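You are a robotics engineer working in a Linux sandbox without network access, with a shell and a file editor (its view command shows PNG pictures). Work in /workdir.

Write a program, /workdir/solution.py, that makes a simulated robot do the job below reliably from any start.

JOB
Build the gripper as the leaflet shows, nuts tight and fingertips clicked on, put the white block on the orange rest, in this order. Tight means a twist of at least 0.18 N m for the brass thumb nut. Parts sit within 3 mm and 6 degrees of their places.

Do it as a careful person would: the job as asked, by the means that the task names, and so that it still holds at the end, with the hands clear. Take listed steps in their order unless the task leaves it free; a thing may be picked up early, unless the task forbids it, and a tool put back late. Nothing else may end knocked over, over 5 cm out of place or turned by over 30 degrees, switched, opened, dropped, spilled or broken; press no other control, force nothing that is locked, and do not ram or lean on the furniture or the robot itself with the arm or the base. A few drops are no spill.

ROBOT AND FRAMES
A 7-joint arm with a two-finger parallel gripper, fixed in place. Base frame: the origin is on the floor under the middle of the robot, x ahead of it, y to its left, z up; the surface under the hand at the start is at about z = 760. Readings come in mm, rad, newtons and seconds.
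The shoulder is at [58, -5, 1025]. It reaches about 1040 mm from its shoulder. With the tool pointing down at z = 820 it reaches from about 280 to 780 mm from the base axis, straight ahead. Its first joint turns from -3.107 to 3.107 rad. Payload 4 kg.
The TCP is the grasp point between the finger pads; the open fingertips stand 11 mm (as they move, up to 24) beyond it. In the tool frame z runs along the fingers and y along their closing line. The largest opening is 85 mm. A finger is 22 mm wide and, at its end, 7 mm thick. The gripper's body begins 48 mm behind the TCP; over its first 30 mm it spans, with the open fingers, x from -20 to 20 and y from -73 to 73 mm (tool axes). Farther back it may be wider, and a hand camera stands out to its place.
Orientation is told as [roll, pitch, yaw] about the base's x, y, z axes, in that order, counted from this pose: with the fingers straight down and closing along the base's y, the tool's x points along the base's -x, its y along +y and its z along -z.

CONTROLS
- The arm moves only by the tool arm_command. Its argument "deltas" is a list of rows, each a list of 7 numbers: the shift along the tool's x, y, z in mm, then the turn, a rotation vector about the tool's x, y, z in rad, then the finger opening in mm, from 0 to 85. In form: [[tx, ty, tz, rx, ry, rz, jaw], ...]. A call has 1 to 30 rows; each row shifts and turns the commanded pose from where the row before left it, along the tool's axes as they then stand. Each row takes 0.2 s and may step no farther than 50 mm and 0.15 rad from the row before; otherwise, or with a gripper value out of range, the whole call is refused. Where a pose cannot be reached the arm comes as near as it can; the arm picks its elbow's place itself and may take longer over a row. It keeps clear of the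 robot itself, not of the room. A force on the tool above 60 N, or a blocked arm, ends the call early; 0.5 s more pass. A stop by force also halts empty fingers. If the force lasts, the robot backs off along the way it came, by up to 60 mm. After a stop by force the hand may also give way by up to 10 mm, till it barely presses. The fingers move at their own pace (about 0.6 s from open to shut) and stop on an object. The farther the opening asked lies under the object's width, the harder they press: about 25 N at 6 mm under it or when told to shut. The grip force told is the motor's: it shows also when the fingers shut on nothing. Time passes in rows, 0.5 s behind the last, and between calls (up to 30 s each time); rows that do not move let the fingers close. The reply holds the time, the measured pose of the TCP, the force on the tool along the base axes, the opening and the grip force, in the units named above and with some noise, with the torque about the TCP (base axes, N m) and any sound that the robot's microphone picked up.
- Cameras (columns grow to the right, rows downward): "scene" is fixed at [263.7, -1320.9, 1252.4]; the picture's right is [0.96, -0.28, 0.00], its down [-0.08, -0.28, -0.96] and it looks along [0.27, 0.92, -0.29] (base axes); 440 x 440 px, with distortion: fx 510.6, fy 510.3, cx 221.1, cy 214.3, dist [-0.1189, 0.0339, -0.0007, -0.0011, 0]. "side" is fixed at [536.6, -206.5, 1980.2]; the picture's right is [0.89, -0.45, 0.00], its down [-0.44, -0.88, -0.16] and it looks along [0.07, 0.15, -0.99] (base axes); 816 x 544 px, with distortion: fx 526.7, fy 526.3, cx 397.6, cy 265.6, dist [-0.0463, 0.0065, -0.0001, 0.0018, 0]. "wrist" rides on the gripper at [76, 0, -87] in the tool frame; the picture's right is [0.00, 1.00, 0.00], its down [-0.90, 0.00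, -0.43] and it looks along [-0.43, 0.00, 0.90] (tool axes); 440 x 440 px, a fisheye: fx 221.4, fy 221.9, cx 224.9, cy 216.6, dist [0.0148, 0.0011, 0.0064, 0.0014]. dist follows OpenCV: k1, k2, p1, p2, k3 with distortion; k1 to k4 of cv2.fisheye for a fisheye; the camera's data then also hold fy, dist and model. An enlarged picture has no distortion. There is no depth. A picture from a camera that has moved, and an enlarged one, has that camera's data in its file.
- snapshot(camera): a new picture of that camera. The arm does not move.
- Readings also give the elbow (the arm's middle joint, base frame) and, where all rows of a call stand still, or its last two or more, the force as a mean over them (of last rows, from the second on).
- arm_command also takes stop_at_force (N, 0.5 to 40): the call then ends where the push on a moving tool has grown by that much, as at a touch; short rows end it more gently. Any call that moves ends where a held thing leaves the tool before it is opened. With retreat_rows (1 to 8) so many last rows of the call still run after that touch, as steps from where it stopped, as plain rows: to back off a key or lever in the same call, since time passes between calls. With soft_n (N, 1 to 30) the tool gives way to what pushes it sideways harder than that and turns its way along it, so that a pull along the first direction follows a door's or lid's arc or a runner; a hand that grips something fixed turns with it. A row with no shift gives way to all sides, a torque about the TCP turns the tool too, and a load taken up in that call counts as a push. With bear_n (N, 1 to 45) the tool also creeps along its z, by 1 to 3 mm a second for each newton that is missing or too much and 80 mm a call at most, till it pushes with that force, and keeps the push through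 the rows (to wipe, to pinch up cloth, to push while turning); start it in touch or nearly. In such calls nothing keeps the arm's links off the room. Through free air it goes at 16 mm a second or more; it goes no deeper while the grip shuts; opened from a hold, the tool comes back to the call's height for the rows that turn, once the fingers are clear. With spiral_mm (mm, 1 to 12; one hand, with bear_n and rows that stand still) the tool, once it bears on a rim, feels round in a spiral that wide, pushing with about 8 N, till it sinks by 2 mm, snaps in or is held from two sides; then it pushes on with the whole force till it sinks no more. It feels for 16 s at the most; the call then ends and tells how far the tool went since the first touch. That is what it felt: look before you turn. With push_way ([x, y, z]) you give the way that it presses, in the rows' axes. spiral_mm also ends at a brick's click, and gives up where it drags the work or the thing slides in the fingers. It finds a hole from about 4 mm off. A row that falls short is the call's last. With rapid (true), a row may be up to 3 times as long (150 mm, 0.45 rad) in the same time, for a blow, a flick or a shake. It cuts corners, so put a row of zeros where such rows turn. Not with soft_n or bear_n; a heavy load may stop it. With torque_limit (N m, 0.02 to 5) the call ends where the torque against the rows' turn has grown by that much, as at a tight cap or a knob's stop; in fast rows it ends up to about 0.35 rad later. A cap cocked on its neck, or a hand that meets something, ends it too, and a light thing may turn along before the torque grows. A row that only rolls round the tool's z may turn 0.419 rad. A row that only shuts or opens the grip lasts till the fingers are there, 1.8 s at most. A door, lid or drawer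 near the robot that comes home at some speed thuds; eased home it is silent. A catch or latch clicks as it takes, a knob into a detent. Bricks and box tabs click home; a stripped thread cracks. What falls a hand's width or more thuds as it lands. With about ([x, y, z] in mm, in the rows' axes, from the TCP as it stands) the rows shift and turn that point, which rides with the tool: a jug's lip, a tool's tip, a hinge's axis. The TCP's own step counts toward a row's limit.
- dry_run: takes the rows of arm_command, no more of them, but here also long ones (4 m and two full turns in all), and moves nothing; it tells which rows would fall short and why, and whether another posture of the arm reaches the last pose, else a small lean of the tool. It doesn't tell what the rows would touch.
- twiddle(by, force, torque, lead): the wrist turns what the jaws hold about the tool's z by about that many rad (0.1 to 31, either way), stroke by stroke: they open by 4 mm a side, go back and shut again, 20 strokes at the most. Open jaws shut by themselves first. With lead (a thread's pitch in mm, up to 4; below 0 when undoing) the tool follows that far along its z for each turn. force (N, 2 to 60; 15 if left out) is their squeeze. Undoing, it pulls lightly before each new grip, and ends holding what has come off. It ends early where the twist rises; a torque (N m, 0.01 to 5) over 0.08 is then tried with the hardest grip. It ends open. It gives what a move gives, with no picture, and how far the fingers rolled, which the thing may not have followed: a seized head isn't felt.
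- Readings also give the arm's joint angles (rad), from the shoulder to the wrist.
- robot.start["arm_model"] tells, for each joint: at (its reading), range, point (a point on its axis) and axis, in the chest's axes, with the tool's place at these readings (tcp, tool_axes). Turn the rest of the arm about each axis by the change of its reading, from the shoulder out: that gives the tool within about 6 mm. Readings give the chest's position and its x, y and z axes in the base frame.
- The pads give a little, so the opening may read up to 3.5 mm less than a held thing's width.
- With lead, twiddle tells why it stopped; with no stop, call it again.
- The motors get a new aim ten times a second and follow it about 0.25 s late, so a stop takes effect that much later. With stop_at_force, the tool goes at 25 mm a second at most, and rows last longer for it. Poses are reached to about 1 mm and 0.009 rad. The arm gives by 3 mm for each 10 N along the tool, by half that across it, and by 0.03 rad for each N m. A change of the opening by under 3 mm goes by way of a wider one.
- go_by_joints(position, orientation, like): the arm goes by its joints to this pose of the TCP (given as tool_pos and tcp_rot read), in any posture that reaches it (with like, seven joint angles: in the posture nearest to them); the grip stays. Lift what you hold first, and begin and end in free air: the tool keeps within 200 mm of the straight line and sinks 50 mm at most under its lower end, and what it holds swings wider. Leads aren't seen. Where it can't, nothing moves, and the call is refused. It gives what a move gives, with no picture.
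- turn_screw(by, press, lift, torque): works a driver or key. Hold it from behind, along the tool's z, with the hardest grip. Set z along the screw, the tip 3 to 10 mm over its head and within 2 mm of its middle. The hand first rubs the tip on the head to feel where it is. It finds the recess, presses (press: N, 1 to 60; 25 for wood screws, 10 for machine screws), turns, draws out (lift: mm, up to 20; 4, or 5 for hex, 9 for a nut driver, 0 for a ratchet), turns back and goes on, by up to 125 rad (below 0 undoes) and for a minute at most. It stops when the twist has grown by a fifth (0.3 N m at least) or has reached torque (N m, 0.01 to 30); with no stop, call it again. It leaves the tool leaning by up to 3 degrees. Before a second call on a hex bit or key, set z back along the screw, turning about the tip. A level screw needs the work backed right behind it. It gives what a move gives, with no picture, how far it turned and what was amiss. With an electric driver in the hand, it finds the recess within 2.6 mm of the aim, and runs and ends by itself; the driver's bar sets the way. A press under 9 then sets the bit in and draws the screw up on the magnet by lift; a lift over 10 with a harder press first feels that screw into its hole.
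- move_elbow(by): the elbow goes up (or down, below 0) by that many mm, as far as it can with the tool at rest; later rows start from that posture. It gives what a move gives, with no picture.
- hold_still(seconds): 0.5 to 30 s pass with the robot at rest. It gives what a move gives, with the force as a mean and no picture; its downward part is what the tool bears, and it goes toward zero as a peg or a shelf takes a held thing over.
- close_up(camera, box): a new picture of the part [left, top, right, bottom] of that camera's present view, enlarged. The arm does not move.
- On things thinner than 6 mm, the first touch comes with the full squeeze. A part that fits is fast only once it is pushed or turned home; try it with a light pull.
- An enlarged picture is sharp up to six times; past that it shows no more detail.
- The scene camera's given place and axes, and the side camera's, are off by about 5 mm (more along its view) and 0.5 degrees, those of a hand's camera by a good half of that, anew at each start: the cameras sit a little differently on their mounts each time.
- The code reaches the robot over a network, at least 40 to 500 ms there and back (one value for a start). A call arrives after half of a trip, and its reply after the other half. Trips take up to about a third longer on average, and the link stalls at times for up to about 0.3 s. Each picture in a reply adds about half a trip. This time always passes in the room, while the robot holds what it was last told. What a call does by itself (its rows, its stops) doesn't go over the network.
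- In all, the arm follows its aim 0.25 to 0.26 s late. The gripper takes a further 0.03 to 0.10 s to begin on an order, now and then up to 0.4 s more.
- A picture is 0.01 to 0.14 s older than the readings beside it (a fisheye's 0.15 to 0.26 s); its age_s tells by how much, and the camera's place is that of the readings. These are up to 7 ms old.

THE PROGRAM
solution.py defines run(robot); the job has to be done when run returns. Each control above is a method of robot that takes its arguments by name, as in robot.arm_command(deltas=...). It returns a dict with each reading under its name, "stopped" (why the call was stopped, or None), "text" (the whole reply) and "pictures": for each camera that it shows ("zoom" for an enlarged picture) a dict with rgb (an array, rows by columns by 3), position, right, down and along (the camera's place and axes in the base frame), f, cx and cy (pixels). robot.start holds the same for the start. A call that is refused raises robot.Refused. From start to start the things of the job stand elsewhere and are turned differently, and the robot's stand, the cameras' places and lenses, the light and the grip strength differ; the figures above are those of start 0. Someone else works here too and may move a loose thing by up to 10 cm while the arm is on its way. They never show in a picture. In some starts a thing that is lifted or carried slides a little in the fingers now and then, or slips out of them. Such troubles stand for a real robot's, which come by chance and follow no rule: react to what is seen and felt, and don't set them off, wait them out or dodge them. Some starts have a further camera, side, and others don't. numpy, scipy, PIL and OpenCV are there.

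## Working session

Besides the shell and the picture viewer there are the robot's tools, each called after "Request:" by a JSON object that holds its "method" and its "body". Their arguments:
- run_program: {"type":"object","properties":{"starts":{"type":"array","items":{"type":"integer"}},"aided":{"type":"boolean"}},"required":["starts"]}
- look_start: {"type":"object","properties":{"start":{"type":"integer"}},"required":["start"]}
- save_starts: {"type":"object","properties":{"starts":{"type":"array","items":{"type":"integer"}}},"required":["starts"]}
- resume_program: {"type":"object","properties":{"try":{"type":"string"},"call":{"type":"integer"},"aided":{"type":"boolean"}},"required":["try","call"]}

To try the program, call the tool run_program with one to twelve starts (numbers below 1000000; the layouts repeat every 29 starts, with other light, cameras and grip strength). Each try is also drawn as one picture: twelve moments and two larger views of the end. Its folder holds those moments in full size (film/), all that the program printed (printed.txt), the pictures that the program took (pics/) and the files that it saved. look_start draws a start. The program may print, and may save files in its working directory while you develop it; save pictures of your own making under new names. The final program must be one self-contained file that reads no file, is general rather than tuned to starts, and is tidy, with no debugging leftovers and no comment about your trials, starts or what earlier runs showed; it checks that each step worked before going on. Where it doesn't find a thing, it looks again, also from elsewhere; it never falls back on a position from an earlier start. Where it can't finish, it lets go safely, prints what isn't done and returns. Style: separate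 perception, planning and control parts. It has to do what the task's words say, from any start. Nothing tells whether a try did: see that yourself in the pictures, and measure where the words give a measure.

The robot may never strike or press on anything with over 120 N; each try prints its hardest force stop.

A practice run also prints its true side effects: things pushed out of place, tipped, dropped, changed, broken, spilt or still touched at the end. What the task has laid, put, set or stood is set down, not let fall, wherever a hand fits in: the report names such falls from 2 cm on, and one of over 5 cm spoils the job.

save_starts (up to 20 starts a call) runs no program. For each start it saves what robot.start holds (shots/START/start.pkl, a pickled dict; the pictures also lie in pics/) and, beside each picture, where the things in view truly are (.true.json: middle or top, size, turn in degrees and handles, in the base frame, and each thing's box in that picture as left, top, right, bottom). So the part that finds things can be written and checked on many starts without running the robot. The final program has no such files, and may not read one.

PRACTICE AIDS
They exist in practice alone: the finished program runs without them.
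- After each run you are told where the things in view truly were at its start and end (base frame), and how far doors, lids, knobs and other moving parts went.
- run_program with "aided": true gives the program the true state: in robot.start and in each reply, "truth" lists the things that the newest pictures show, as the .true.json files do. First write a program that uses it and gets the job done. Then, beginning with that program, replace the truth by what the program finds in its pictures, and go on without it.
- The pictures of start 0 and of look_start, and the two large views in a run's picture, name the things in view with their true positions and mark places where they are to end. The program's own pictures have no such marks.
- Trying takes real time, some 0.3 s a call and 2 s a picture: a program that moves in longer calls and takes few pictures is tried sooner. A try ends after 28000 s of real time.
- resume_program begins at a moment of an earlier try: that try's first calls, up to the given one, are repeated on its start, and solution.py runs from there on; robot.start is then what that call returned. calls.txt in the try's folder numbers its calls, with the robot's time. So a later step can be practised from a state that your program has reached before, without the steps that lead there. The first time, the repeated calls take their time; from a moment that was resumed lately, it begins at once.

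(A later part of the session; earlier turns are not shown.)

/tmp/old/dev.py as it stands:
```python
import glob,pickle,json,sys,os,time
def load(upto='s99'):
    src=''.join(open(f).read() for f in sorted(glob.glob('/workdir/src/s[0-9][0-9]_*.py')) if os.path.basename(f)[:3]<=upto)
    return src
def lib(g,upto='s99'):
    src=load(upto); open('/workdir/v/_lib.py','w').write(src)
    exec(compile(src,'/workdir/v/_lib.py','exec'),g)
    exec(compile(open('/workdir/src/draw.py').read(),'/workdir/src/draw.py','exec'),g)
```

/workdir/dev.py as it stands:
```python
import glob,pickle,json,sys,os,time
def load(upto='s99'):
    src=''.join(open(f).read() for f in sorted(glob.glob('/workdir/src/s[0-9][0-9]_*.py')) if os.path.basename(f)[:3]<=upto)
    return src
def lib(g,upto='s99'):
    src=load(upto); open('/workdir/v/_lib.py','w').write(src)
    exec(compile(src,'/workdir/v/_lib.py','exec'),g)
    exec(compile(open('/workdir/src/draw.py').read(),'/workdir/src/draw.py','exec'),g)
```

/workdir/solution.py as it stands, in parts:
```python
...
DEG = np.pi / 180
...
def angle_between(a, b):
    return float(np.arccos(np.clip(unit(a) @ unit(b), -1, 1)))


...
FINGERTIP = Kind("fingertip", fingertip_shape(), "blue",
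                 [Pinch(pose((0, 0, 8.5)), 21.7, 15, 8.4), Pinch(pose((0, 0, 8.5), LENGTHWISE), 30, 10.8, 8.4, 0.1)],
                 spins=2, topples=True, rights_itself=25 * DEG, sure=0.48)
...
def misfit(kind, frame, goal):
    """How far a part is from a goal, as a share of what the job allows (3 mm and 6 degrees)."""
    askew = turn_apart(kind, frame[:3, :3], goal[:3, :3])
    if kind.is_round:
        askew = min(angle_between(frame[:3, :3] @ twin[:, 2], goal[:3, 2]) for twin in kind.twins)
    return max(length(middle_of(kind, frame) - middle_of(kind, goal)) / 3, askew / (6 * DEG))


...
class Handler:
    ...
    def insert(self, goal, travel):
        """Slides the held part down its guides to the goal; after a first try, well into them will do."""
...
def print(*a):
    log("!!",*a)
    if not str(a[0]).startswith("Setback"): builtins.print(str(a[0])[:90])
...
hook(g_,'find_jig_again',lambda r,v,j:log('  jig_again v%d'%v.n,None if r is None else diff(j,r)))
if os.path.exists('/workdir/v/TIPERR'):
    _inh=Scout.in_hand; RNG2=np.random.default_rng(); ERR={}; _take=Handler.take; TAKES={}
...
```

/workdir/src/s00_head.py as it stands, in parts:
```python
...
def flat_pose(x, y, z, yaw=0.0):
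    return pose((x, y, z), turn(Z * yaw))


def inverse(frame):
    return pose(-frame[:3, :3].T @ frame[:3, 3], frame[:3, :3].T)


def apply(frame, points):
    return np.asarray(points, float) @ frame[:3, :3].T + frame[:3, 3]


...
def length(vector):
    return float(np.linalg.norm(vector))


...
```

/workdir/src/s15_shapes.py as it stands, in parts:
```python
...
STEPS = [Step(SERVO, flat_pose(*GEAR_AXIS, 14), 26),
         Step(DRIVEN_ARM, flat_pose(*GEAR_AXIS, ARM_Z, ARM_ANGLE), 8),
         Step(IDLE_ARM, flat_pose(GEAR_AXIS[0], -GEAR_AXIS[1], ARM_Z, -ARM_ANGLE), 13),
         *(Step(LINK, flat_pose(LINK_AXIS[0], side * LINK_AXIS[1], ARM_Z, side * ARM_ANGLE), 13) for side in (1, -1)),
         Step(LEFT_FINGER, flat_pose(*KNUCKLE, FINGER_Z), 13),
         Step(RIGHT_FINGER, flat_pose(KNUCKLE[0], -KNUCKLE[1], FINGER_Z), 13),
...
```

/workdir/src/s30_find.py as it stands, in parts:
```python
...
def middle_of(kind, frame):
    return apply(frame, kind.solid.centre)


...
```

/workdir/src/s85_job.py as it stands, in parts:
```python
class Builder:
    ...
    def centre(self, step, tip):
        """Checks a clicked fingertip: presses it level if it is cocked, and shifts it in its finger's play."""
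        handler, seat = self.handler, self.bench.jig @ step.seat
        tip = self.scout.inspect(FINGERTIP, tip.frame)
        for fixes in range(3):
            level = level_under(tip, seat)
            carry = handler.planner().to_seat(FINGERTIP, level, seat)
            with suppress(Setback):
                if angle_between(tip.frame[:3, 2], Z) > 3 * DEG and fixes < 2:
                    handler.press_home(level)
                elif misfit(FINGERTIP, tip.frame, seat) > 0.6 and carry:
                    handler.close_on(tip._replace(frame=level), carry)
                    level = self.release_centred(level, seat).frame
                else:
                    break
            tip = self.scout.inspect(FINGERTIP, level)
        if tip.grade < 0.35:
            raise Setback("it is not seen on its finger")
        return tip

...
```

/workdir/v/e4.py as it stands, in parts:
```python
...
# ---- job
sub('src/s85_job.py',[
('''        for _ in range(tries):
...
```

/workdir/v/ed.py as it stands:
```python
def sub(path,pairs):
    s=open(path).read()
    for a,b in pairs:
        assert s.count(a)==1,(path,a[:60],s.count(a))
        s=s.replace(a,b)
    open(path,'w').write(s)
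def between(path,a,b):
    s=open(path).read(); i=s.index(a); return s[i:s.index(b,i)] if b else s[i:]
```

```bash
cd /workdir; grep -l "'pop'" runs/0*/log.txt; f=$(grep -l "'pop'" runs/03*/log.txt); grep -B14 -A14 "'pop'" $f | cut -c1-200
```

```text
runs/032_start117/log.txt
  hand v177 g0.72 d [-0.2  0.   0.2] r [ 0.1 -0.2 -0.1]  aim d[ 1.6 -0.3 -3.2] r[ 0.1 -0.4 -0. ]
!! Setback in fitting the fingertip: it did not click.
  hand v178 g0.68 d [-0.9  0.  -0.1] r [ 0.  -9.9  0.1]  aim d[ 0.3  0.6 -0.3] r[-0.1 -0.3 -0.2]
   #791 arm_com {'stop_at_force': 2.5} z809.1 F [ 0.1  0.8  0.3] Tz -0.01 w21.8 g36 stopped in row 4: FORCE; 
  inspect v179 g0.21 d[-7.3 -0.2 -0. ] r[-0.  -0.   1.8] 
  id v181 fingertip g0.66 [ 439.  293.  787.] t0  2s
  to_seat 0.0(g0.0 s0.0 e0.0) w22 o33/29 lean 0/0 0s
  confirm v183 d[-0.1  0.1 -0. ] r[-0. -0. -0.] 
  took w22.0 g35
  hand v184 g0.72 d [ 0.1  0.2 -0.1] r [ 0.   0.3  0.3]  aim d[ 0.7 -0.1 -0.1] r[ 0.1 -0.  -0.1]
  steer [-0.5 -0.2  1.1]
   #823 arm_com {'stop_at_force': 5} z868.1 F [-0.4  0.4  0.4] Tz 0.01 w22.0 g36 stopped in row 6: FORCE; 
  slide [-0.4 -0.9  2.2] F [-0.4 -1.6  5.1]
  hand v185 g0.70 d [ 0.1  0.1 -0.2] r [ 0.   0.2 -0. ]  aim d[ 0.3 -0.3 -2.2] r[ 0.2  0.2  0.2]
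   #834 arm_com {} z863.1 F [ 4.4 -8.  16.9] Tz 0.06 w22.0 g36  {'heard': 'pop'}
!! Setback in fitting the fingertip: it did not click.
  hand v186 g0.65 d [-0.1  0.  -0. ] r [ 0.1 -0.  -0. ]  aim d[-0.5  0.7 -0.7] r[-0.3  0.   0. ]
   #844 arm_com {'stop_at_force': 2.5} z802.5 F [-1.  -0.1 -0.9] Tz -0.01 w22.0 g36 stopped in row 11: FORCE 
  inspect v187 g0.19 d[-7.4 -0.2 -0. ] r[-0. -0.  2.] 
  id v189 fingertip g0.65 [ 449. -234.  789.] t1  1s
  to_seat 0.0(g0.0 s0.0 e0.0) w22 o33/29 lean 1/0 0s
  confirm v191 d[ 0.   0.4 -0. ] r[ 0.   0.   0.9] 
  took w21.9 g36
  hand v192 g0.72 d [ 0.1  0.2  0.2] r [ 0.  -0.   0.2]  aim d[-0.3 -0.6 -0. ] r[ 0.3  0.  -0.2]
  steer [-0.2 -0.   0.1]
  slide [-0.3  0.5 -0.4] F [-1.   0.5  4. ]
  hand v193 g0.72 d [-0.  0.  0.] r [ 0.1  0.  -0.2]  aim d[-0.1 -1.  -1.2] r[ 0.2 -0.2  0. ]
   #878 arm_com {} z861.8 F [-4.   2.1 25.3] Tz -0.01 w21.9 g36  {'heard': 'snap'}
  clicked [ 0.   0.5  3.3]
```

```bash
cd /workdir; python - <<'EOF'
import sys
sys.path.insert(0,'/workdir/v')
from ed import *
sub('src/s85_job.py',[('if angle_between(tip.frame[:3, 2], Z) > 3 * DEG and fixes < 2:','if misfit(FINGERTIP, tip.frame, level) > 0.5 and fixes < 2:')])
EOF
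mv v/NONUT v/NONUT.off; mv v/TIPERR v/TIPERR.off; ./mk; awk 'length>120' solution.py | wc -l; python -m pyflakes solution.py 2>&1 | head; python - <<'EOF'
import re,ast,collections
s=open('/workdir/solution.py').read(); t=ast.parse(s)
names=collections.Counter(re.findall(r'[A-Za-z_]\w*',s))
defs=[n.name for n in ast.walk(t) if isinstance(n,(ast.FunctionDef,ast.ClassDef))]
consts=[x.id for n in ast.walk(t) if isinstance(n,ast.Assign) for tg in n.targets for x in ast.walk(tg) if isinstance(x,ast.Name)]
print([d for d in set(defs+consts) if names[d]<2 and not d.startswith('__')])
EOF
grep -n -i "truth\|open(\|pickle\|start [0-9]\|trial\|debug\|todo" solution.py | head; grep -n "print(" solution.py; sed -n 1,45p solution.py; cp -r src v/src_035
```

```text
2757 solution.py
0
python3.13: No module named pyflakes
['run']
2571:                print(f"Setback in {work}: {setback}.")
2574:                print(f"Setback in {work}: the pictures or readings could not be used ({error}).")
2755:        print(f"Stopped: {setback}.")
2757:    print(builder.report())
"""Builds the gripper of the leaflet on its jig and lays the white block on the orange rest.

The file has five parts: geometry helpers, the shapes of the parts, perception (fitting those
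shapes to the hand camera's pictures), planning (reach, clearance, grasps) and control.
Lengths are in mm, angles in rad, poses are 4 x 4 matrices in the base frame.
"""
import itertools
from collections import namedtuple
from contextlib import suppress
from functools import cached_property, lru_cache, partial

import cv2
import numpy as np
from scipy.linalg import block_diag
from scipy.ndimage import maximum_filter1d
from scipy.spatial import cKDTree
from scipy.spatial.transform import Rotation

# ======================================================================================
# Geometry helpers
# ======================================================================================

X, Y, Z = np.eye(3)
DEG = np.pi / 180


def turn(vector):
    """Rotation matrix of a rotation vector."""
    return cv2.Rodrigues(np.asarray(vector, float))[0]


def turn_vector(rotation):
    """Rotation vector of a rotation matrix."""
    return Rotation.from_matrix(rotation[:3, :3]).as_rotvec()


def pose(place=(0, 0, 0), rotation=None):
    out = np.eye(4)
    out[:3, 3] = place
    if rotation is not None:
        out[:3, :3] = rotation
    return out


def flat_pose(x, y, z, yaw=0.0):
```

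Request:
{"method": "run_program", "body": {"starts": [124,125,126,127,128,129,130,131,132,133,134,135]}}

```text
start 124: the program ran to its end; ended at 1840 s after 712 calls; force stops 0; side effects: none; picture: runs/035_start124/film.png
truly, at the start (base frame, mm): gripper jig middle [557.0, 81.0, 802.0], turned -96.0 degrees; gripper servo middle [431.0, 378.0, 793.0], turned 158.0 degrees; gear arm middle [627.0, 414.0, 780.0], turned 55.0 degrees; finger link middle [522.0, 503.0, 780.0], turned 105.0 degrees; gripper finger middle [556.0, -150.0, 778.0], turned 15.0 degrees; nylon spacer middle [501.0, -209.0, 780.0], turned 156.0 degrees; gear arm middle [434.0, 432.0, 780.0], turned 177.0 degrees; finger link middle [475.0, 568.0, 770.0], turned 1.0 degrees; gripper finger middle [483.0, -381.0, 774.0], turned 3.0 degrees; nylon spacer middle [459.0, -313.0, 780.0], turned -111.0 degrees; gear cover middle [632.0, -404.0, 770.0], turned 71.0 degrees; fingertip middle [578.0, -252.0, 778.0], turned 139.0 degrees; brass thumb nut middle [596.0, 511.0, 777.0], turned -53.0 degrees; fingertip middle [427.0, 229.0, 769.0], turned 49.0 degrees; brass thumb nut middle [653.0, 264.0, 767.0], turned 23.0 degrees; white block middle [783.0, 246.0, 883.0]
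truly, at the end (base frame, mm): gripper jig middle [557.0, 81.0, 802.0], turned -96.0 degrees; gripper servo middle [584.0, 162.0, 797.0], turned -96.0 degrees; gear arm middle [592.0, 133.0, 822.0], turned -57.0 degrees; finger link middle [532.0, 104.0, 823.0], turned -137.0 degrees; gripper finger middle [595.0, 59.0, 829.0], turned -95.0 degrees; nylon spacer middle [534.0, 205.0, 810.0], turned 44.0 degrees; gear arm middle [532.0, 140.0, 823.0], turned -137.0 degrees; finger link middle [585.0, 98.0, 823.0], turned -57.0 degrees; gripper finger middle [513.0, 68.0, 829.0], turned -96.0 degrees; nylon spacer middle [607.0, 198.0, 810.0], turned -97.0 degrees; gear cover middle [566.0, 163.0, 824.0], turned -96.0 degrees; fingertip middle [520.0, 28.0, 837.0], turned -96.0 degrees; brass thumb nut middle [533.0, 205.0, 836.0], turned -171.0 degrees; fingertip middle [580.0, 21.0, 837.0], turned 84.0 degrees; brass thumb nut middle [607.0, 197.0, 836.0], turned 136.0 degrees; white block middle [549.0, 0.0, 836.0]
The gripper is built and the block is on its rest.

start 125: the program ran to its end; ended at 1805 s after 741 calls; force stops 0; side effects: none; picture: runs/035_start125/film.png
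truly, at the start (base frame, mm): gripper jig middle [477.0, 322.0, 802.0], turned -45.0 degrees; gripper servo middle [257.0, 600.0, 793.0], turned -64.0 degrees; gear arm middle [299.0, 387.0, 778.0], turned -135.0 degrees; finger link middle [143.0, 691.0, 770.0], turned -48.0 degrees; gripper finger middle [787.0, 140.0, 776.0], turned -136.0 degrees; nylon spacer middle [789.0, -39.0, 768.0], turned -137.0 degrees; gear arm middle [249.0, 474.0, 780.0], turned -48.0 degrees; finger link middle [76.0, 589.0, 770.0], turned 74.0 degrees; gripper finger middle [670.0, 152.0, 778.0], turned 132.0 degrees; nylon spacer middle [666.0, 248.0, 770.0], turned -128.0 degrees; gear cover middle [679.0, -3.0, 774.0], turned 135.0 degrees; fingertip middle [859.0, 53.0, 773.0], turned 68.0 degrees; brass thumb nut middle [403.0, 509.0, 770.0], turned -124.0 degrees; fingertip middle [445.0, 205.0, 769.0], turned 169.0 degrees; brass thumb nut middle [347.0, 533.0, 777.0], turned -173.0 degrees; white block middle [537.0, 589.0, 883.0]
truly, at the end (base frame, mm): gripper jig middle [477.0, 322.0, 802.0], turned -45.0 degrees; gripper servo middle [430.0, 393.0, 797.0], turned -45.0 degrees; gear arm middle [458.0, 382.0, 822.0], turned -5.0 degrees; finger link middle [482.0, 355.0, 823.0], turned -5.0 degrees; gripper finger middle [519.0, 338.0, 829.0], turned -45.0 degrees; nylon spacer middle [417.0, 434.0, 810.0], turned 116.0 degrees; gear arm middle [417.0, 340.0, 823.0], turned -85.0 degrees; finger link middle [444.0, 317.0, 823.0], turned -85.0 degrees; gripper finger middle [460.0, 279.0, 829.0], turned -45.0 degrees; nylon spacer middle [365.0, 381.0, 810.0], turned 149.0 degrees; gear cover middle [419.0, 380.0, 824.0], turned -45.0 degrees; fingertip middle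 [538.0, 302.0, 837.0], turned 135.0 degrees; brass thumb nut middle [418.0, 434.0, 836.0], turned -151.0 degrees; fingertip middle [496.0, 260.0, 837.0], turned -45.0 degrees; brass thumb nut middle [365.0, 381.0, 836.0], turned -105.0 degrees; white block middle [535.0, 264.0, 836.0]
Setback in fitting the gear arm with seven teeth: a move ended early (stopped in row 8: the held thing left the tool; the commanded pose is now the measured one).
Setback in fitting the spacer: it is no longer where it was seen.
The gripper is built and the block is on its rest.

start 126: the program ran to its end; ended at 1529 s after 694 calls; force stops 0; side effects: none; picture: runs/035_start126/film.png
truly, at the start (base frame, mm): gripper jig middle [461.0, 34.0, 802.0], turned -93.0 degrees; gripper servo middle [486.0, 387.0, 793.0], turned -150.0 degrees; gear arm middle [392.0, 519.0, 770.0], turned -18.0 degrees; finger link middle [522.0, 445.0, 780.0], turned -4.0 degrees; gripper finger middle [521.0, -210.0, 778.0], turned 111.0 degrees; nylon spacer middle [471.0, -450.0, 770.0], turned -153.0 degrees; gear arm middle [373.0, 340.0, 780.0], turned 126.0 degrees; finger link middle [516.0, 489.0, 780.0], turned 176.0 degrees; gripper finger middle [381.0, -311.0, 778.0], turned 5.0 degrees; nylon spacer middle [550.0, -437.0, 770.0], turned 31.0 degrees; gear cover middle [385.0, -416.0, 773.0], turned -173.0 degrees; fingertip middle [322.0, -105.0, 769.0], turned 95.0 degrees; brass thumb nut middle [550.0, 238.0, 767.0], turned -108.0 degrees; fingertip middle [308.0, -189.0, 769.0], turned -105.0 degrees; brass thumb nut middle [507.0, 283.0, 777.0], turned -84.0 degrees; white block middle [695.0, 177.0, 883.0]
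truly, at the end (base frame, mm): gripper jig middle [461.0, 34.0, 802.0], turned -93.0 degrees; gripper servo middle [483.0, 116.0, 797.0], turned -94.0 degrees; gear arm middle [493.0, 88.0, 822.0], turned -54.0 degrees; finger link middle [488.0, 52.0, 823.0], turned -54.0 degrees; gripper finger middle [500.0, 13.0, 829.0], turned -93.0 degrees; nylon spacer middle [430.0, 156.0, 810.0], turned 119.0 degrees; gear arm middle [434.0, 91.0, 823.0], turned -133.0 degrees; finger link middle [435.0, 56.0, 823.0], turned -133.0 degrees; gripper finger middle [419.0, 19.0, 829.0], turned -94.0 degrees; nylon spacer middle [504.0, 153.0, 810.0], turned 143.0 degrees; gear cover middle [465.0, 116.0, 824.0], turned -93.0 degrees; fingertip middle [428.0, -21.0, 837.0], turned 87.0 degrees; brass thumb nut middle [505.0, 153.0, 836.0], turned -46.0 degrees; fingertip middle [486.0, -25.0, 837.0], turned -93.0 degrees; brass thumb nut middle [431.0, 157.0, 836.0], turned 43.0 degrees; white block middle [456.0, -49.0, 836.0]
Setback in fitting the link: a move ended early (stopped in row 14: the held thing left the tool; the commanded pose is now the measured one).
Setback in fitting the cover: a move ended early (stopped in row 18: the held thing left the tool; the commanded pose is now the measured one).
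Setback in fitting the cover: it is no longer where it was seen.
The gripper is built and the block is on its rest.

start 127: the program ran to its end; ended at 1640 s after 725 calls; force stops 0; side effects: none; picture: runs/035_start127/film.png
truly, at the start (base frame, mm): gripper jig middle [565.0, 40.0, 802.0], turned -90.0 degrees; gripper servo middle [582.0, 209.0, 783.0], turned 1.0 degrees; gear arm middle [395.0, 319.0, 770.0], turned 95.0 degrees; finger link middle [429.0, 401.0, 780.0], turned -173.0 degrees; gripper finger middle [569.0, -309.0, 778.0], turned 36.0 degrees; nylon spacer middle [659.0, -216.0, 768.0], turned 92.0 degrees; gear arm middle [574.0, 310.0, 780.0], turned -11.0 degrees; finger link middle [437.0, 513.0, 770.0], turned -6.0 degrees; gripper finger middle [421.0, -79.0, 768.0], turned 48.0 degrees; nylon spacer middle [641.0, -153.0, 770.0], turned 8.0 degrees; gear cover middle [440.0, -352.0, 774.0], turned 179.0 degrees; fingertip middle [457.0, -186.0, 778.0], turned -177.0 degrees; brass thumb nut middle [647.0, 441.0, 769.0], turned 147.0 degrees; fingertip middle [400.0, -191.0, 769.0], turned -177.0 degrees; brass thumb nut middle [646.0, 352.0, 769.0], turned -103.0 degrees; white block middle [771.0, 176.0, 883.0]
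truly, at the end (base frame, mm): gripper jig middle [565.0, 40.0, 802.0], turned -90.0 degrees; gripper servo middle [583.0, 123.0, 797.0], turned -91.0 degrees; gear arm middle [594.0, 96.0, 822.0], turned -51.0 degrees; finger link middle [591.0, 60.0, 823.0], turned -50.0 degrees; gripper finger middle [605.0, 22.0, 829.0], turned -89.0 degrees; nylon spacer middle [602.0, 161.0, 810.0], turned 164.0 degrees; gear arm middle [535.0, 96.0, 823.0], turned -130.0 degrees; finger link middle [538.0, 60.0, 823.0], turned -130.0 degrees; gripper finger middle [523.0, 22.0, 829.0], turned -90.0 degrees; nylon spacer middle [529.0, 161.0, 810.0], turned 146.0 degrees; gear cover middle [566.0, 123.0, 824.0], turned -90.0 degrees; fingertip middle [594.0, -17.0, 837.0], turned -90.0 degrees; brass thumb nut middle [528.0, 161.0, 836.0], turned 58.0 degrees; fingertip middle [536.0, -17.0, 838.0], turned -90.0 degrees; brass thumb nut middle [602.0, 161.0, 836.0], turned 155.0 degrees; white block middle [566.0, -42.0, 836.0]
Setback in fitting the right finger: a move ended early (stopped in row 9: the held thing left the tool; the commanded pose is now the measured one).
The gripper is built and the block is on its rest.

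start 128: the program ran to its end; ended at 1869 s after 778 calls; force stops 0; side effects: none; picture: runs/035_start128/film.png
truly, at the start (base frame, mm): gripper jig middle [413.0, 74.0, 802.0], turned -88.0 degrees; gripper servo middle [338.0, 387.0, 793.0], turned -108.0 degrees; gear arm middle [277.0, 135.0, 770.0], turned 51.0 degrees; finger link middle [249.0, 402.0, 770.0], turned -85.0 degrees; gripper finger middle [441.0, -175.0, 778.0], turned -83.0 degrees; nylon spacer middle [438.0, -299.0, 780.0], turned -29.0 degrees; gear arm middle [351.0, 608.0, 776.0], turned -158.0 degrees; finger link middle [400.0, 461.0, 780.0], turned -12.0 degrees; gripper finger middle [367.0, -185.0, 778.0], turned -83.0 degrees; nylon spacer middle [461.0, -428.0, 770.0], turned 159.0 degrees; gear cover middle [302.0, -359.0, 774.0], turned 155.0 degrees; fingertip middle [300.0, 49.0, 769.0], turned -157.0 degrees; brass thumb nut middle [487.0, 391.0, 773.0], turned 79.0 degrees; fingertip middle [282.0, -150.0, 778.0], turned -21.0 degrees; brass thumb nut middle [461.0, 495.0, 777.0], turned -49.0 degrees; white block middle [682.0, 220.0, 883.0]
truly, at the end (base frame, mm): gripper jig middle [413.0, 74.0, 802.0], turned -88.0 degrees; gripper servo middle [429.0, 157.0, 797.0], turned -88.0 degrees; gear arm middle [441.0, 130.0, 822.0], turned -49.0 degrees; finger link middle [439.0, 94.0, 823.0], turned -49.0 degrees; gripper finger middle [454.0, 57.0, 829.0], turned -88.0 degrees; nylon spacer middle [372.0, 194.0, 810.0], turned -107.0 degrees; gear arm middle [382.0, 129.0, 823.0], turned -127.0 degrees; finger link middle [386.0, 93.0, 823.0], turned -128.0 degrees; gripper finger middle [373.0, 54.0, 829.0], turned -90.0 degrees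; nylon spacer middle [446.0, 197.0, 810.0], turned 19.0 degrees; gear cover middle [410.0, 157.0, 824.0], turned -88.0 degrees; fingertip middle [443.0, 17.0, 837.0], turned -89.0 degrees; brass thumb nut middle [372.0, 194.0, 836.0], turned 149.0 degrees; fingertip middle [385.0, 15.0, 837.0], turned 91.0 degrees; brass thumb nut middle [446.0, 196.0, 836.0], turned 97.0 degrees; white block middle [416.0, -8.0, 836.0]
Setback in fitting the gear arm with six teeth: a move ended early (stopped in row 13: the held thing left the tool; the commanded pose is now the measured one).
Setback in fitting the link: it is no longer where it was seen.
The gripper is built and the block is on its rest.

start 129: the program ran to its end; ended at 1539 s after 684 calls; force stops 0; side effects: none; picture: runs/035_start129/film.png
truly, at the start (base frame, mm): gripper jig middle [465.0, 90.0, 802.0], turned -90.0 degrees; gripper servo middle [377.0, 585.0, 783.0], turned 76.0 degrees; gear arm middle [360.0, 490.0, 780.0], turned 179.0 degrees; finger link middle [310.0, 249.0, 770.0], turned -40.0 degrees; gripper finger middle [515.0, -418.0, 768.0], turned 154.0 degrees; nylon spacer middle [349.0, -77.0, 770.0], turned 178.0 degrees; gear arm middle [471.0, 558.0, 770.0], turned 1.0 degrees; finger link middle [546.0, 312.0, 776.0], turned -73.0 degrees; gripper finger middle [417.0, -172.0, 778.0], turned -40.0 degrees; nylon spacer middle [327.0, -211.0, 780.0], turned -43.0 degrees; gear cover middle [333.0, -320.0, 774.0], turned -96.0 degrees; fingertip middle [534.0, -221.0, 778.0], turned -64.0 degrees; brass thumb nut middle [301.0, 34.0, 767.0], turned 135.0 degrees; fingertip middle [515.0, -118.0, 778.0], turned -25.0 degrees; brass thumb nut middle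 [357.0, 87.0, 767.0], turned -132.0 degrees; white block middle [726.0, 251.0, 883.0]
truly, at the end (base frame, mm): gripper jig middle [465.0, 90.0, 802.0], turned -90.0 degrees; gripper servo middle [483.0, 173.0, 797.0], turned -90.0 degrees; gear arm middle [495.0, 146.0, 822.0], turned -50.0 degrees; finger link middle [438.0, 110.0, 823.0], turned -130.0 degrees; gripper finger middle [506.0, 72.0, 829.0], turned -90.0 degrees; nylon spacer middle [502.0, 211.0, 810.0], turned -44.0 degrees; gear arm middle [435.0, 146.0, 823.0], turned -130.0 degrees; finger link middle [492.0, 110.0, 823.0], turned -50.0 degrees; gripper finger middle [424.0, 72.0, 829.0], turned -90.0 degrees; nylon spacer middle [427.0, 211.0, 810.0], turned -103.0 degrees; gear cover middle [465.0, 172.0, 824.0], turned -90.0 degrees; fingertip middle [494.0, 33.0, 837.0], turned 90.0 degrees; brass thumb nut middle [502.0, 211.0, 836.0], turned -41.0 degrees; fingertip middle [436.0, 33.0, 837.0], turned -90.0 degrees; brass thumb nut middle [428.0, 211.0, 836.0], turned -73.0 degrees; white block middle [465.0, 8.0, 836.0]
The gripper is built and the block is on its rest.

start 130: the program ran to its end; ended at 1566 s after 700 calls; force stops 0; side effects: none; picture: runs/035_start130/film.png
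truly, at the start (base frame, mm): gripper jig middle [515.0, 140.0, 802.0], turned -90.0 degrees; gripper servo middle [522.0, 424.0, 793.0], turned 160.0 degrees; gear arm middle [391.0, 432.0, 780.0], turned -80.0 degrees; finger link middle [569.0, 518.0, 780.0], turned 83.0 degrees; gripper finger middle [406.0, -187.0, 778.0], turned 11.0 degrees; nylon spacer middle [531.0, -80.0, 780.0], turned 49.0 degrees; gear arm middle [387.0, 586.0, 780.0], turned 67.0 degrees; finger link middle [536.0, 337.0, 780.0], turned -81.0 degrees; gripper finger middle [381.0, -297.0, 778.0], turned 34.0 degrees; nylon spacer middle [596.0, -215.0, 768.0], turned -89.0 degrees; gear cover middle [583.0, -382.0, 764.0], turned -38.0 degrees; fingertip middle [366.0, -107.0, 775.0], turned 179.0 degrees; brass thumb nut middle [389.0, 221.0, 767.0], turned 89.0 degrees; fingertip middle [408.0, 66.0, 769.0], turned -107.0 degrees; brass thumb nut middle [473.0, 613.0, 767.0], turned 41.0 degrees; white block middle [740.0, 303.0, 883.0]
truly, at the end (base frame, mm): gripper jig middle [515.0, 140.0, 802.0], turned -90.0 degrees; gripper servo middle [533.0, 223.0, 797.0], turned -90.0 degrees; gear arm middle [544.0, 196.0, 822.0], turned -51.0 degrees; finger link middle [488.0, 160.0, 823.0], turned -131.0 degrees; gripper finger middle [555.0, 122.0, 829.0], turned -90.0 degrees; nylon spacer middle [551.0, 261.0, 810.0], turned 115.0 degrees; gear arm middle [485.0, 196.0, 823.0], turned -131.0 degrees; finger link middle [541.0, 160.0, 823.0], turned -50.0 degrees; gripper finger middle [474.0, 123.0, 829.0], turned -90.0 degrees; nylon spacer middle [477.0, 261.0, 810.0], turned -47.0 degrees; gear cover middle [515.0, 222.0, 824.0], turned -90.0 degrees; fingertip middle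 [486.0, 84.0, 837.0], turned -90.0 degrees; brass thumb nut middle [552.0, 261.0, 836.0], turned 123.0 degrees; fingertip middle [543.0, 83.0, 837.0], turned -90.0 degrees; brass thumb nut middle [478.0, 261.0, 836.0], turned -123.0 degrees; white block middle [516.0, 58.0, 836.0]
Setback in fitting the spacer: the fingers did not get a good hold of it.
Setback in fitting the thumb nut: it is no longer where it was seen.
The gripper is built and the block is on its rest.

start 131: the program ran to its end; ended at 1855 s after 773 calls; force stops 0; side effects: none; picture: runs/035_start131/film.png
truly, at the start (base frame, mm): gripper jig middle [415.0, 90.0, 802.0], turned -90.0 degrees; gripper servo middle [517.0, 468.0, 770.0], turned 109.0 degrees; gear arm middle [502.0, 547.0, 770.0], turned -78.0 degrees; finger link middle [268.0, 542.0, 770.0], turned -120.0 degrees; gripper finger middle [427.0, -169.0, 778.0], turned -86.0 degrees; nylon spacer middle [361.0, -93.0, 770.0], turned -155.0 degrees; gear arm middle [279.0, 234.0, 776.0], turned -107.0 degrees; finger link middle [376.0, 535.0, 780.0], turned 92.0 degrees; gripper finger middle [241.0, -65.0, 768.0], turned -50.0 degrees; nylon spacer middle [262.0, -389.0, 770.0], turned 66.0 degrees; gear cover middle [328.0, -245.0, 774.0], turned 24.0 degrees; fingertip middle [481.0, -252.0, 773.0], turned -86.0 degrees; brass thumb nut middle [415.0, 305.0, 777.0], turned -102.0 degrees; fingertip middle [268.0, 90.0, 769.0], turned -5.0 degrees; brass thumb nut middle [263.0, 462.0, 769.0], turned 146.0 degrees; white block middle [699.0, 216.0, 883.0]
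truly, at the end (base frame, mm): gripper jig middle [415.0, 90.0, 802.0], turned -90.0 degrees; gripper servo middle [433.0, 173.0, 797.0], turned -91.0 degrees; gear arm middle [444.0, 146.0, 822.0], turned -50.0 degrees; finger link middle [441.0, 110.0, 823.0], turned -51.0 degrees; gripper finger middle [456.0, 72.0, 829.0], turned -90.0 degrees; nylon spacer middle [452.0, 212.0, 810.0], turned 18.0 degrees; gear arm middle [385.0, 146.0, 823.0], turned -130.0 degrees; finger link middle [388.0, 110.0, 823.0], turned -130.0 degrees; gripper finger middle [374.0, 72.0, 829.0], turned -90.0 degrees; nylon spacer middle [378.0, 212.0, 810.0], turned 176.0 degrees; gear cover middle [415.0, 173.0, 824.0], turned -90.0 degrees; fingertip middle [387.0, 33.0, 837.0], turned 90.0 degrees; brass thumb nut middle [452.0, 211.0, 836.0], turned -2.0 degrees; fingertip middle [444.0, 33.0, 837.0], turned 90.0 degrees; brass thumb nut middle [378.0, 211.0, 836.0], turned 43.0 degrees; white block middle [415.0, 8.0, 836.0]
Setback in fitting the gear arm with seven teeth: it is no longer where it was seen.
The gripper is built and the block is on its rest.

start 132: the program ran to its end; ended at 1621 s after 784 calls; force stops 0; side effects: none; picture: runs/035_start132/film.png
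truly, at the start (base frame, mm): gripper jig middle [465.0, 137.0, 802.0], turned -91.0 degrees; gripper servo middle [517.0, 511.0, 793.0], turned -134.0 degrees; gear arm middle [417.0, 420.0, 780.0], turned -157.0 degrees; finger link middle [477.0, 322.0, 780.0], turned 166.0 degrees; gripper finger middle [315.0, -17.0, 768.0], turned 92.0 degrees; nylon spacer middle [453.0, -109.0, 780.0], turned -92.0 degrees; gear arm middle [324.0, 526.0, 780.0], turned 103.0 degrees; finger link middle [393.0, 541.0, 780.0], turned -97.0 degrees; gripper finger middle [522.0, -222.0, 778.0], turned 161.0 degrees; nylon spacer middle [409.0, -102.0, 780.0], turned 100.0 degrees; gear cover middle [496.0, -388.0, 764.0], turned 25.0 degrees; fingertip middle [388.0, -337.0, 771.0], turned -153.0 degrees; brass thumb nut middle [543.0, 367.0, 773.0], turned 88.0 degrees; fingertip middle [301.0, -228.0, 769.0], turned -73.0 degrees; brass thumb nut middle [309.0, 387.0, 769.0], turned -23.0 degrees; white block middle [811.0, 264.0, 883.0]
truly, at the end (base frame, mm): gripper jig middle [465.0, 138.0, 802.0], turned -91.0 degrees; gripper servo middle [486.0, 220.0, 797.0], turned -91.0 degrees; gear arm middle [497.0, 193.0, 822.0], turned -51.0 degrees; finger link middle [439.0, 158.0, 823.0], turned -132.0 degrees; gripper finger middle [506.0, 120.0, 829.0], turned -91.0 degrees; nylon spacer middle [431.0, 260.0, 810.0], turned 153.0 degrees; gear arm middle [436.0, 194.0, 823.0], turned -132.0 degrees; finger link middle [493.0, 157.0, 823.0], turned -51.0 degrees; gripper finger middle [424.0, 120.0, 829.0], turned -90.0 degrees; nylon spacer middle [506.0, 258.0, 810.0], turned -35.0 degrees; gear cover middle [468.0, 220.0, 824.0], turned -91.0 degrees; fingertip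 middle [493.0, 81.0, 837.0], turned -92.0 degrees; brass thumb nut middle [431.0, 259.0, 836.0], turned 99.0 degrees; fingertip middle [436.0, 81.0, 837.0], turned 88.0 degrees; brass thumb nut middle [505.0, 258.0, 836.0], turned -140.0 degrees; white block middle [464.0, 56.0, 836.0]
The gripper is built and the block is on its rest.

start 133: the program ran to its end; ended at 1800 s after 706 calls; force stops 0; side effects: none; picture: runs/035_start133/film.png
truly, at the start (base frame, mm): gripper jig middle [522.0, 45.0, 802.0], turned -92.0 degrees; gripper servo middle [470.0, 285.0, 793.0], turned 54.0 degrees; gear arm middle [374.0, 307.0, 781.0], turned -21.0 degrees; finger link middle [439.0, 469.0, 780.0], turned 113.0 degrees; gripper finger middle [341.0, -290.0, 768.0], turned 103.0 degrees; nylon spacer middle [604.0, -428.0, 770.0], turned -83.0 degrees; gear arm middle [599.0, 459.0, 770.0], turned 102.0 degrees; finger link middle [508.0, 529.0, 770.0], turned -39.0 degrees; gripper finger middle [362.0, 18.0, 768.0], turned -118.0 degrees; nylon spacer middle [503.0, -115.0, 768.0], turned 5.0 degrees; gear cover middle [414.0, -425.0, 772.0], turned 1.0 degrees; fingertip middle [506.0, -435.0, 771.0], turned 167.0 degrees; brass thumb nut middle [409.0, 183.0, 767.0], turned 99.0 degrees; fingertip middle [492.0, -187.0, 778.0], turned 96.0 degrees; brass thumb nut middle [404.0, 113.0, 767.0], turned 157.0 degrees; white block middle [723.0, 168.0, 883.0]
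truly, at the end (base frame, mm): gripper jig middle [522.0, 46.0, 802.0], turned -92.0 degrees; gripper servo middle [543.0, 128.0, 797.0], turned -92.0 degrees; gear arm middle [554.0, 99.0, 822.0], turned -52.0 degrees; finger link middle [496.0, 67.0, 823.0], turned -133.0 degrees; gripper finger middle [563.0, 25.0, 829.0], turned -93.0 degrees; nylon spacer middle [563.0, 165.0, 810.0], turned 39.0 degrees; gear arm middle [494.0, 103.0, 823.0], turned -133.0 degrees; finger link middle [550.0, 64.0, 823.0], turned -52.0 degrees; gripper finger middle [479.0, 30.0, 829.0], turned -92.0 degrees; nylon spacer middle [489.0, 168.0, 810.0], turned 127.0 degrees; gear cover middle [525.0, 129.0, 824.0], turned -92.0 degrees; fingertip middle [549.0, -13.0, 837.0], turned -92.0 degrees; brass thumb nut middle [490.0, 168.0, 836.0], turned -133.0 degrees; fingertip middle [490.0, -10.0, 837.0], turned 88.0 degrees; brass thumb nut middle [564.0, 165.0, 836.0], turned -80.0 degrees; white block middle [519.0, -36.0, 836.0]
The gripper is built and the block is on its rest.

start 134: the program ran to its end; ended at 2447 s after 1132 calls; force stops 0; side effects: none; picture: runs/035_start134/film.png
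truly, at the start (base frame, mm): gripper jig middle [448.0, 92.0, 802.0], turned -94.0 degrees; gripper servo middle [566.0, 375.0, 770.0], turned 141.0 degrees; gear arm middle [492.0, 434.0, 780.0], turned -175.0 degrees; finger link middle [514.0, 525.0, 780.0], turned -174.0 degrees; gripper finger middle [492.0, -213.0, 778.0], turned -93.0 degrees; nylon spacer middle [423.0, -307.0, 780.0], turned 153.0 degrees; gear arm middle [441.0, 333.0, 780.0], turned -159.0 degrees; finger link middle [316.0, 391.0, 777.0], turned 110.0 degrees; gripper finger middle [427.0, -166.0, 778.0], turned -88.0 degrees; nylon spacer middle [376.0, -192.0, 780.0], turned -148.0 degrees; gear cover middle [404.0, -398.0, 770.0], turned -84.0 degrees; fingertip middle [555.0, -266.0, 769.0], turned 87.0 degrees; brass thumb nut middle [306.0, 470.0, 767.0], turned 164.0 degrees; fingertip middle [320.0, 35.0, 769.0], turned 37.0 degrees; brass thumb nut middle [472.0, 565.0, 767.0], turned -81.0 degrees; white block middle [669.0, 237.0, 883.0]
truly, at the end (base frame, mm): gripper jig middle [448.0, 92.0, 802.0], turned -94.0 degrees; gripper servo middle [472.0, 173.0, 797.0], turned -94.0 degrees; gear arm middle [482.0, 145.0, 822.0], turned -54.0 degrees; finger link middle [422.0, 114.0, 823.0], turned -135.0 degrees; gripper finger middle [488.0, 71.0, 829.0], turned -95.0 degrees; nylon spacer middle [493.0, 210.0, 810.0], turned -109.0 degrees; gear arm middle [421.0, 150.0, 823.0], turned -135.0 degrees; finger link middle [476.0, 110.0, 823.0], turned -54.0 degrees; gripper finger middle [405.0, 77.0, 829.0], turned -93.0 degrees; nylon spacer middle [419.0, 216.0, 810.0], turned -85.0 degrees; gear cover middle [453.0, 173.0, 824.0], turned -94.0 degrees; fingertip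 middle [415.0, 37.0, 837.0], turned 85.0 degrees; brass thumb nut middle [420.0, 215.0, 836.0], turned -163.0 degrees; fingertip middle [473.0, 33.0, 837.0], turned 85.0 degrees; brass thumb nut middle [494.0, 210.0, 836.0], turned 48.0 degrees; white block middle [441.0, 11.0, 836.0]
Setback in fitting the link: it slipped out of the fingers.
Setback in fitting the link: the fingers did not get a good hold of it.
Setback in fitting the link: it caught on the jig.
Setback in fitting the link: the arm was stopped on its way.
Setback in fitting the link: the arm was stopped on its way.
Setback in fitting the thumb nut: a move ended early (stopped in row 16: the held thing left the tool; the commanded pose is now the measured one).
The gripper is built and the block is on its rest.

start 135: the program ran to its end; ended at 1740 s after 794 calls; force stops 0; side effects: none; picture: runs/035_start135/film.png
truly, at the start (base frame, mm): gripper jig middle [466.0, 78.0, 802.0], turned -94.0 degrees; gripper servo middle [313.0, 445.0, 770.0], turned -63.0 degrees; gear arm middle [356.0, 568.0, 770.0], turned 107.0 degrees; finger link middle [468.0, 523.0, 780.0], turned 117.0 degrees; gripper finger middle [513.0, -242.0, 778.0], turned 58.0 degrees; nylon spacer middle [300.0, -250.0, 770.0], turned -141.0 degrees; gear arm middle [434.0, 349.0, 780.0], turned -90.0 degrees; finger link middle [506.0, 246.0, 766.0], turned 3.0 degrees; gripper finger middle [518.0, -376.0, 768.0], turned -178.0 degrees; nylon spacer middle [373.0, -401.0, 770.0], turned -110.0 degrees; gear cover middle [378.0, -282.0, 774.0], turned 90.0 degrees; fingertip middle [326.0, -53.0, 769.0], turned -176.0 degrees; brass thumb nut middle [342.0, 191.0, 767.0], turned 55.0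 degrees; fingertip middle [360.0, -177.0, 778.0], turned -135.0 degrees; brass thumb nut middle [297.0, 336.0, 767.0], turned -33.0 degrees; white block middle [708.0, 227.0, 883.0]
truly, at the end (base frame, mm): gripper jig middle [465.0, 78.0, 802.0], turned -93.0 degrees; gripper servo middle [488.0, 160.0, 797.0], turned -93.0 degrees; gear arm middle [499.0, 131.0, 822.0], turned -53.0 degrees; finger link middle [440.0, 100.0, 823.0], turned -134.0 degrees; gripper finger middle [505.0, 57.0, 829.0], turned -95.0 degrees; nylon spacer middle [435.0, 201.0, 810.0], turned -15.0 degrees; gear arm middle [439.0, 136.0, 823.0], turned -134.0 degrees; finger link middle [493.0, 96.0, 823.0], turned -53.0 degrees; gripper finger middle [422.0, 64.0, 829.0], turned -94.0 degrees; nylon spacer middle [509.0, 197.0, 810.0], turned 90.0 degrees; gear cover middle [470.0, 161.0, 824.0], turned -94.0 degrees; fingertip middle [490.0, 19.0, 837.0], turned 86.0 degrees; brass thumb nut middle [509.0, 196.0, 836.0], turned -2.0 degrees; fingertip middle [432.0, 24.0, 837.0], turned -94.0 degrees; brass thumb nut middle [436.0, 201.0, 836.0], turned -139.0 degrees; white block middle [460.0, -3.0, 836.0]
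Setback in fitting the gear arm with seven teeth: it is no longer where it was seen.
The gripper is built and the block is on its rest.
```

```bash
cd /workdir; ls runs/035_start134; ls runs/035_start134/pics | wc -l; cat runs/035_start134/printed.txt | head -12; grep -v "s arm_command$\|s close_up$\|s go_by_joints$\|s hold_still$" runs/035_start134/calls.txt | cut -c1-170 | grep -v "as much as was asked" | head -30
cat > v/chk35.py <<'EOF'
from vw import *
# jig; servo, arm, link, finger, spacer, arm, link, finger, spacer, cover, tip, nut, tip, nut, block   (x y z yaw)
D={124:"557 81 802 -96;584 162 797 -96;592 133 822 -57;532 104 823 -137;595 59 829 -95;534 205 810 44;532 140 823 -137;585 98 823 -57;513 68 829 -96;607 198 810 -97;566 163 824 -96;520 28 837 -96;533 205 836 0;580 21 837 84;607 197 836 0;549 0 836 0",
125:"477 322 802 -45;430 393 797 -45;458 382 822 -5;482 355 823 -5;519 338 829 -45;417 434 810 0;417 340 823 -85;444 317 823 -85;460 279 829 -45;365 381 810 0;419 380 824 -45;538 302 837 135;418 434 836 0;496 260 837 -45;365 381 836 0;535 264 836 0",
126:"461 34 802 -93;483 116 797 -94;493 88 822 -54;488 52 823 -54;500 13 829 -93;430 156 810 0;434 91 823 -133;435 56 823 -133;419 19 829 -94;504 153 810 0;465 116 824 -93;428 -21 837 87;505 153 836 0;486 -25 837 -93;431 157 836 0;456 -49 836 0",
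127:"565 40 802 -90;583 123 797 -91;594 96 822 -51;591 60 823 -50;605 22 829 -89;602 161 810 0;535 96 823 -130;538 60 823 -130;523 22 829 -90;529 161 810 0;566 123 824 -90;594 -17 837 -90;528 161 836 0;536 -17 838 -90;602 161 836 0;566 -42 836 0",
128:"413 74 802 -88;429 157 797 -88;441 130 822 -49;439 94 823 -49;454 57 829 -88;372 194 810 0;382 129 823 -127;386 93 823 -128;373 54 829 -90;446 197 810 0;410 157 824 -88;443 17 837 -89;372 194 836 0;385 15 837 91;446 196 836 0;416 -8 836 0",
129:"465 90 802 -90;483 173 797 -90;495 146 822 -50;438 110 823 -130;506 72 829 -90;502 211 810 0;435 146 823 -130;492 110 823 -50;424 72 829 -90;427 211 810 0;465 172 824 -90;494 33 837 90;502 211 836 0;436 33 837 -90;428 211 836 0;465 8 836 0",
130:"515 140 802 -90;533 223 797 -90;544 196 822 -51;488 160 823 -131;555 122 829 -90;551 261 810 0;485 196 823 -131;541 160 823 -50;474 123 829 -90;477 261 810 0;515 222 824 -90;486 84 837 -90;552 261 836 0;543 83 837 -90;478 261 836 0;516 58 836 0",
131:"415 90 802 -90;433 173 797 -91;444 146 822 -50;441 110 823 -51;456 72 829 -90;452 212 810 0;385 146 823 -130;388 110 823 -130;374 72 829 -90;378 212 810 0;415 173 824 -90;387 33 837 90;452 211 836 0;444 33 837 90;378 211 836 0;415 8 836 0",
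132:"465 138 802 -91;486 220 797 -91;497 193 822 -51;439 158 823 -132;506 120 829 -91;431 260 810 0;436 194 823 -132;493 157 823 -51;424 120 829 -90;506 258 810 0;468 220 824 -91;493 81 837 -92;431 259 836 0;436 81 837 88;505 258 836 0;464 56 836 0",
133:"522 46 802 -92;543 128 797 -92;554 99 822 -52;496 67 823 -133;563 25 829 -93;563 165 810 0;494 103 823 -133;550 64 823 -52;479 30 829 -92;489 168 810 0;525 129 824 -92;549 -13 837 -92;490 168 836 0;490 -10 837 88;564 165 836 0;519 -36 836 0",
134:"448 92 802 -94;472 173 797 -94;482 145 822 -54;422 114 823 -135;488 71 829 -95;493 210 810 0;421 150 823 -135;476 110 823 -54;405 77 829 -93;419 216 810 0;453 173 824 -94;415 37 837 85;420 215 836 0;473 33 837 85;494 210 836 0;441 11 836 0",
135:"465 78 802 -93;488 160 797 -93;499 131 822 -53;440 100 823 -134;505 57 829 -95;435 201 810 0;439 136 823 -134;493 96 823 -53;422 64 829 -94;509 197 810 0;470 161 824 -94;490 19 837 86;509 196 836 0;432 24 837 -94;436 201 836 0;460 -3 836 0"}
N="servo arm link finger spacer arm link finger spacer cover fingertip nut fingertip nut block".split()
def rel(s):
    a=np.array([[float(x) for x in p.split()] for p in s.split(';')]); J=flat_pose(a[0,0],a[0,1],760,a[0,3]*DEG)
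    return [(n,apply(inverse(J),p[:3]),p[3]-a[0,3]) for n,p in zip(N,a[1:])]
ref=rel(D[129])
for s,t in D.items():
    out=[]
    for n,p,y in rel(t):
        e=min(length(p-middle_of(st.kind,st.seat)) for st in STEPS if n in st.kind.name.split())
        r=min((q for q in ref if q[0]==n),key=lambda q:length(q[1]-p))
        out.append((e,n,0 if n in('spacer','nut','block') else abs((y-r[2]+90)%180-90)))
    print(s,'worst %.1f mm (%s)'%max(out)[:2],'worst yaw %.0f'%max(o[2] for o in out))
EOF
./py v/chk35.py
```

```text
calls.txt
film
film.png
pics
printed.txt
solution.py
554
Setback in fitting the link: it slipped out of the fingers.
Setback in fitting the link: the fingers did not get a good hold of it.
Setback in fitting the link: it caught on the jig.
Setback in fitting the link: the arm was stopped on its way.
Setback in fitting the link: the arm was stopped on its way.
Setback in fitting the thumb nut: a move ended early (stopped in row 16: the held thing left the tool; the commanded pose is now the measured one).
The gripper is built and the block is on its rest.
905 1801.6 s twiddle
908 1875.0 s twiddle
911 1916.5 s twiddle
996 2127.8 s twiddle
999 2201.2 s twiddle
1002 2241.9 s twiddle
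124 worst 2.4 mm (fingertip) worst yaw 1
125 worst 1.5 mm (fingertip) worst yaw 0
126 worst 1.6 mm (finger) worst yaw 1
127 worst 1.5 mm (fingertip) worst yaw 1
128 worst 1.5 mm (fingertip) worst yaw 2
129 worst 1.0 mm (spacer) worst yaw 0
130 worst 1.3 mm (finger) worst yaw 1
131 worst 1.1 mm (fingertip) worst yaw 1
132 worst 1.9 mm (spacer) worst yaw 1
133 worst 1.8 mm (finger) worst yaw 1
134 worst 1.5 mm (block) worst yaw 1
135 worst 2.1 mm (finger) worst yaw 2
```

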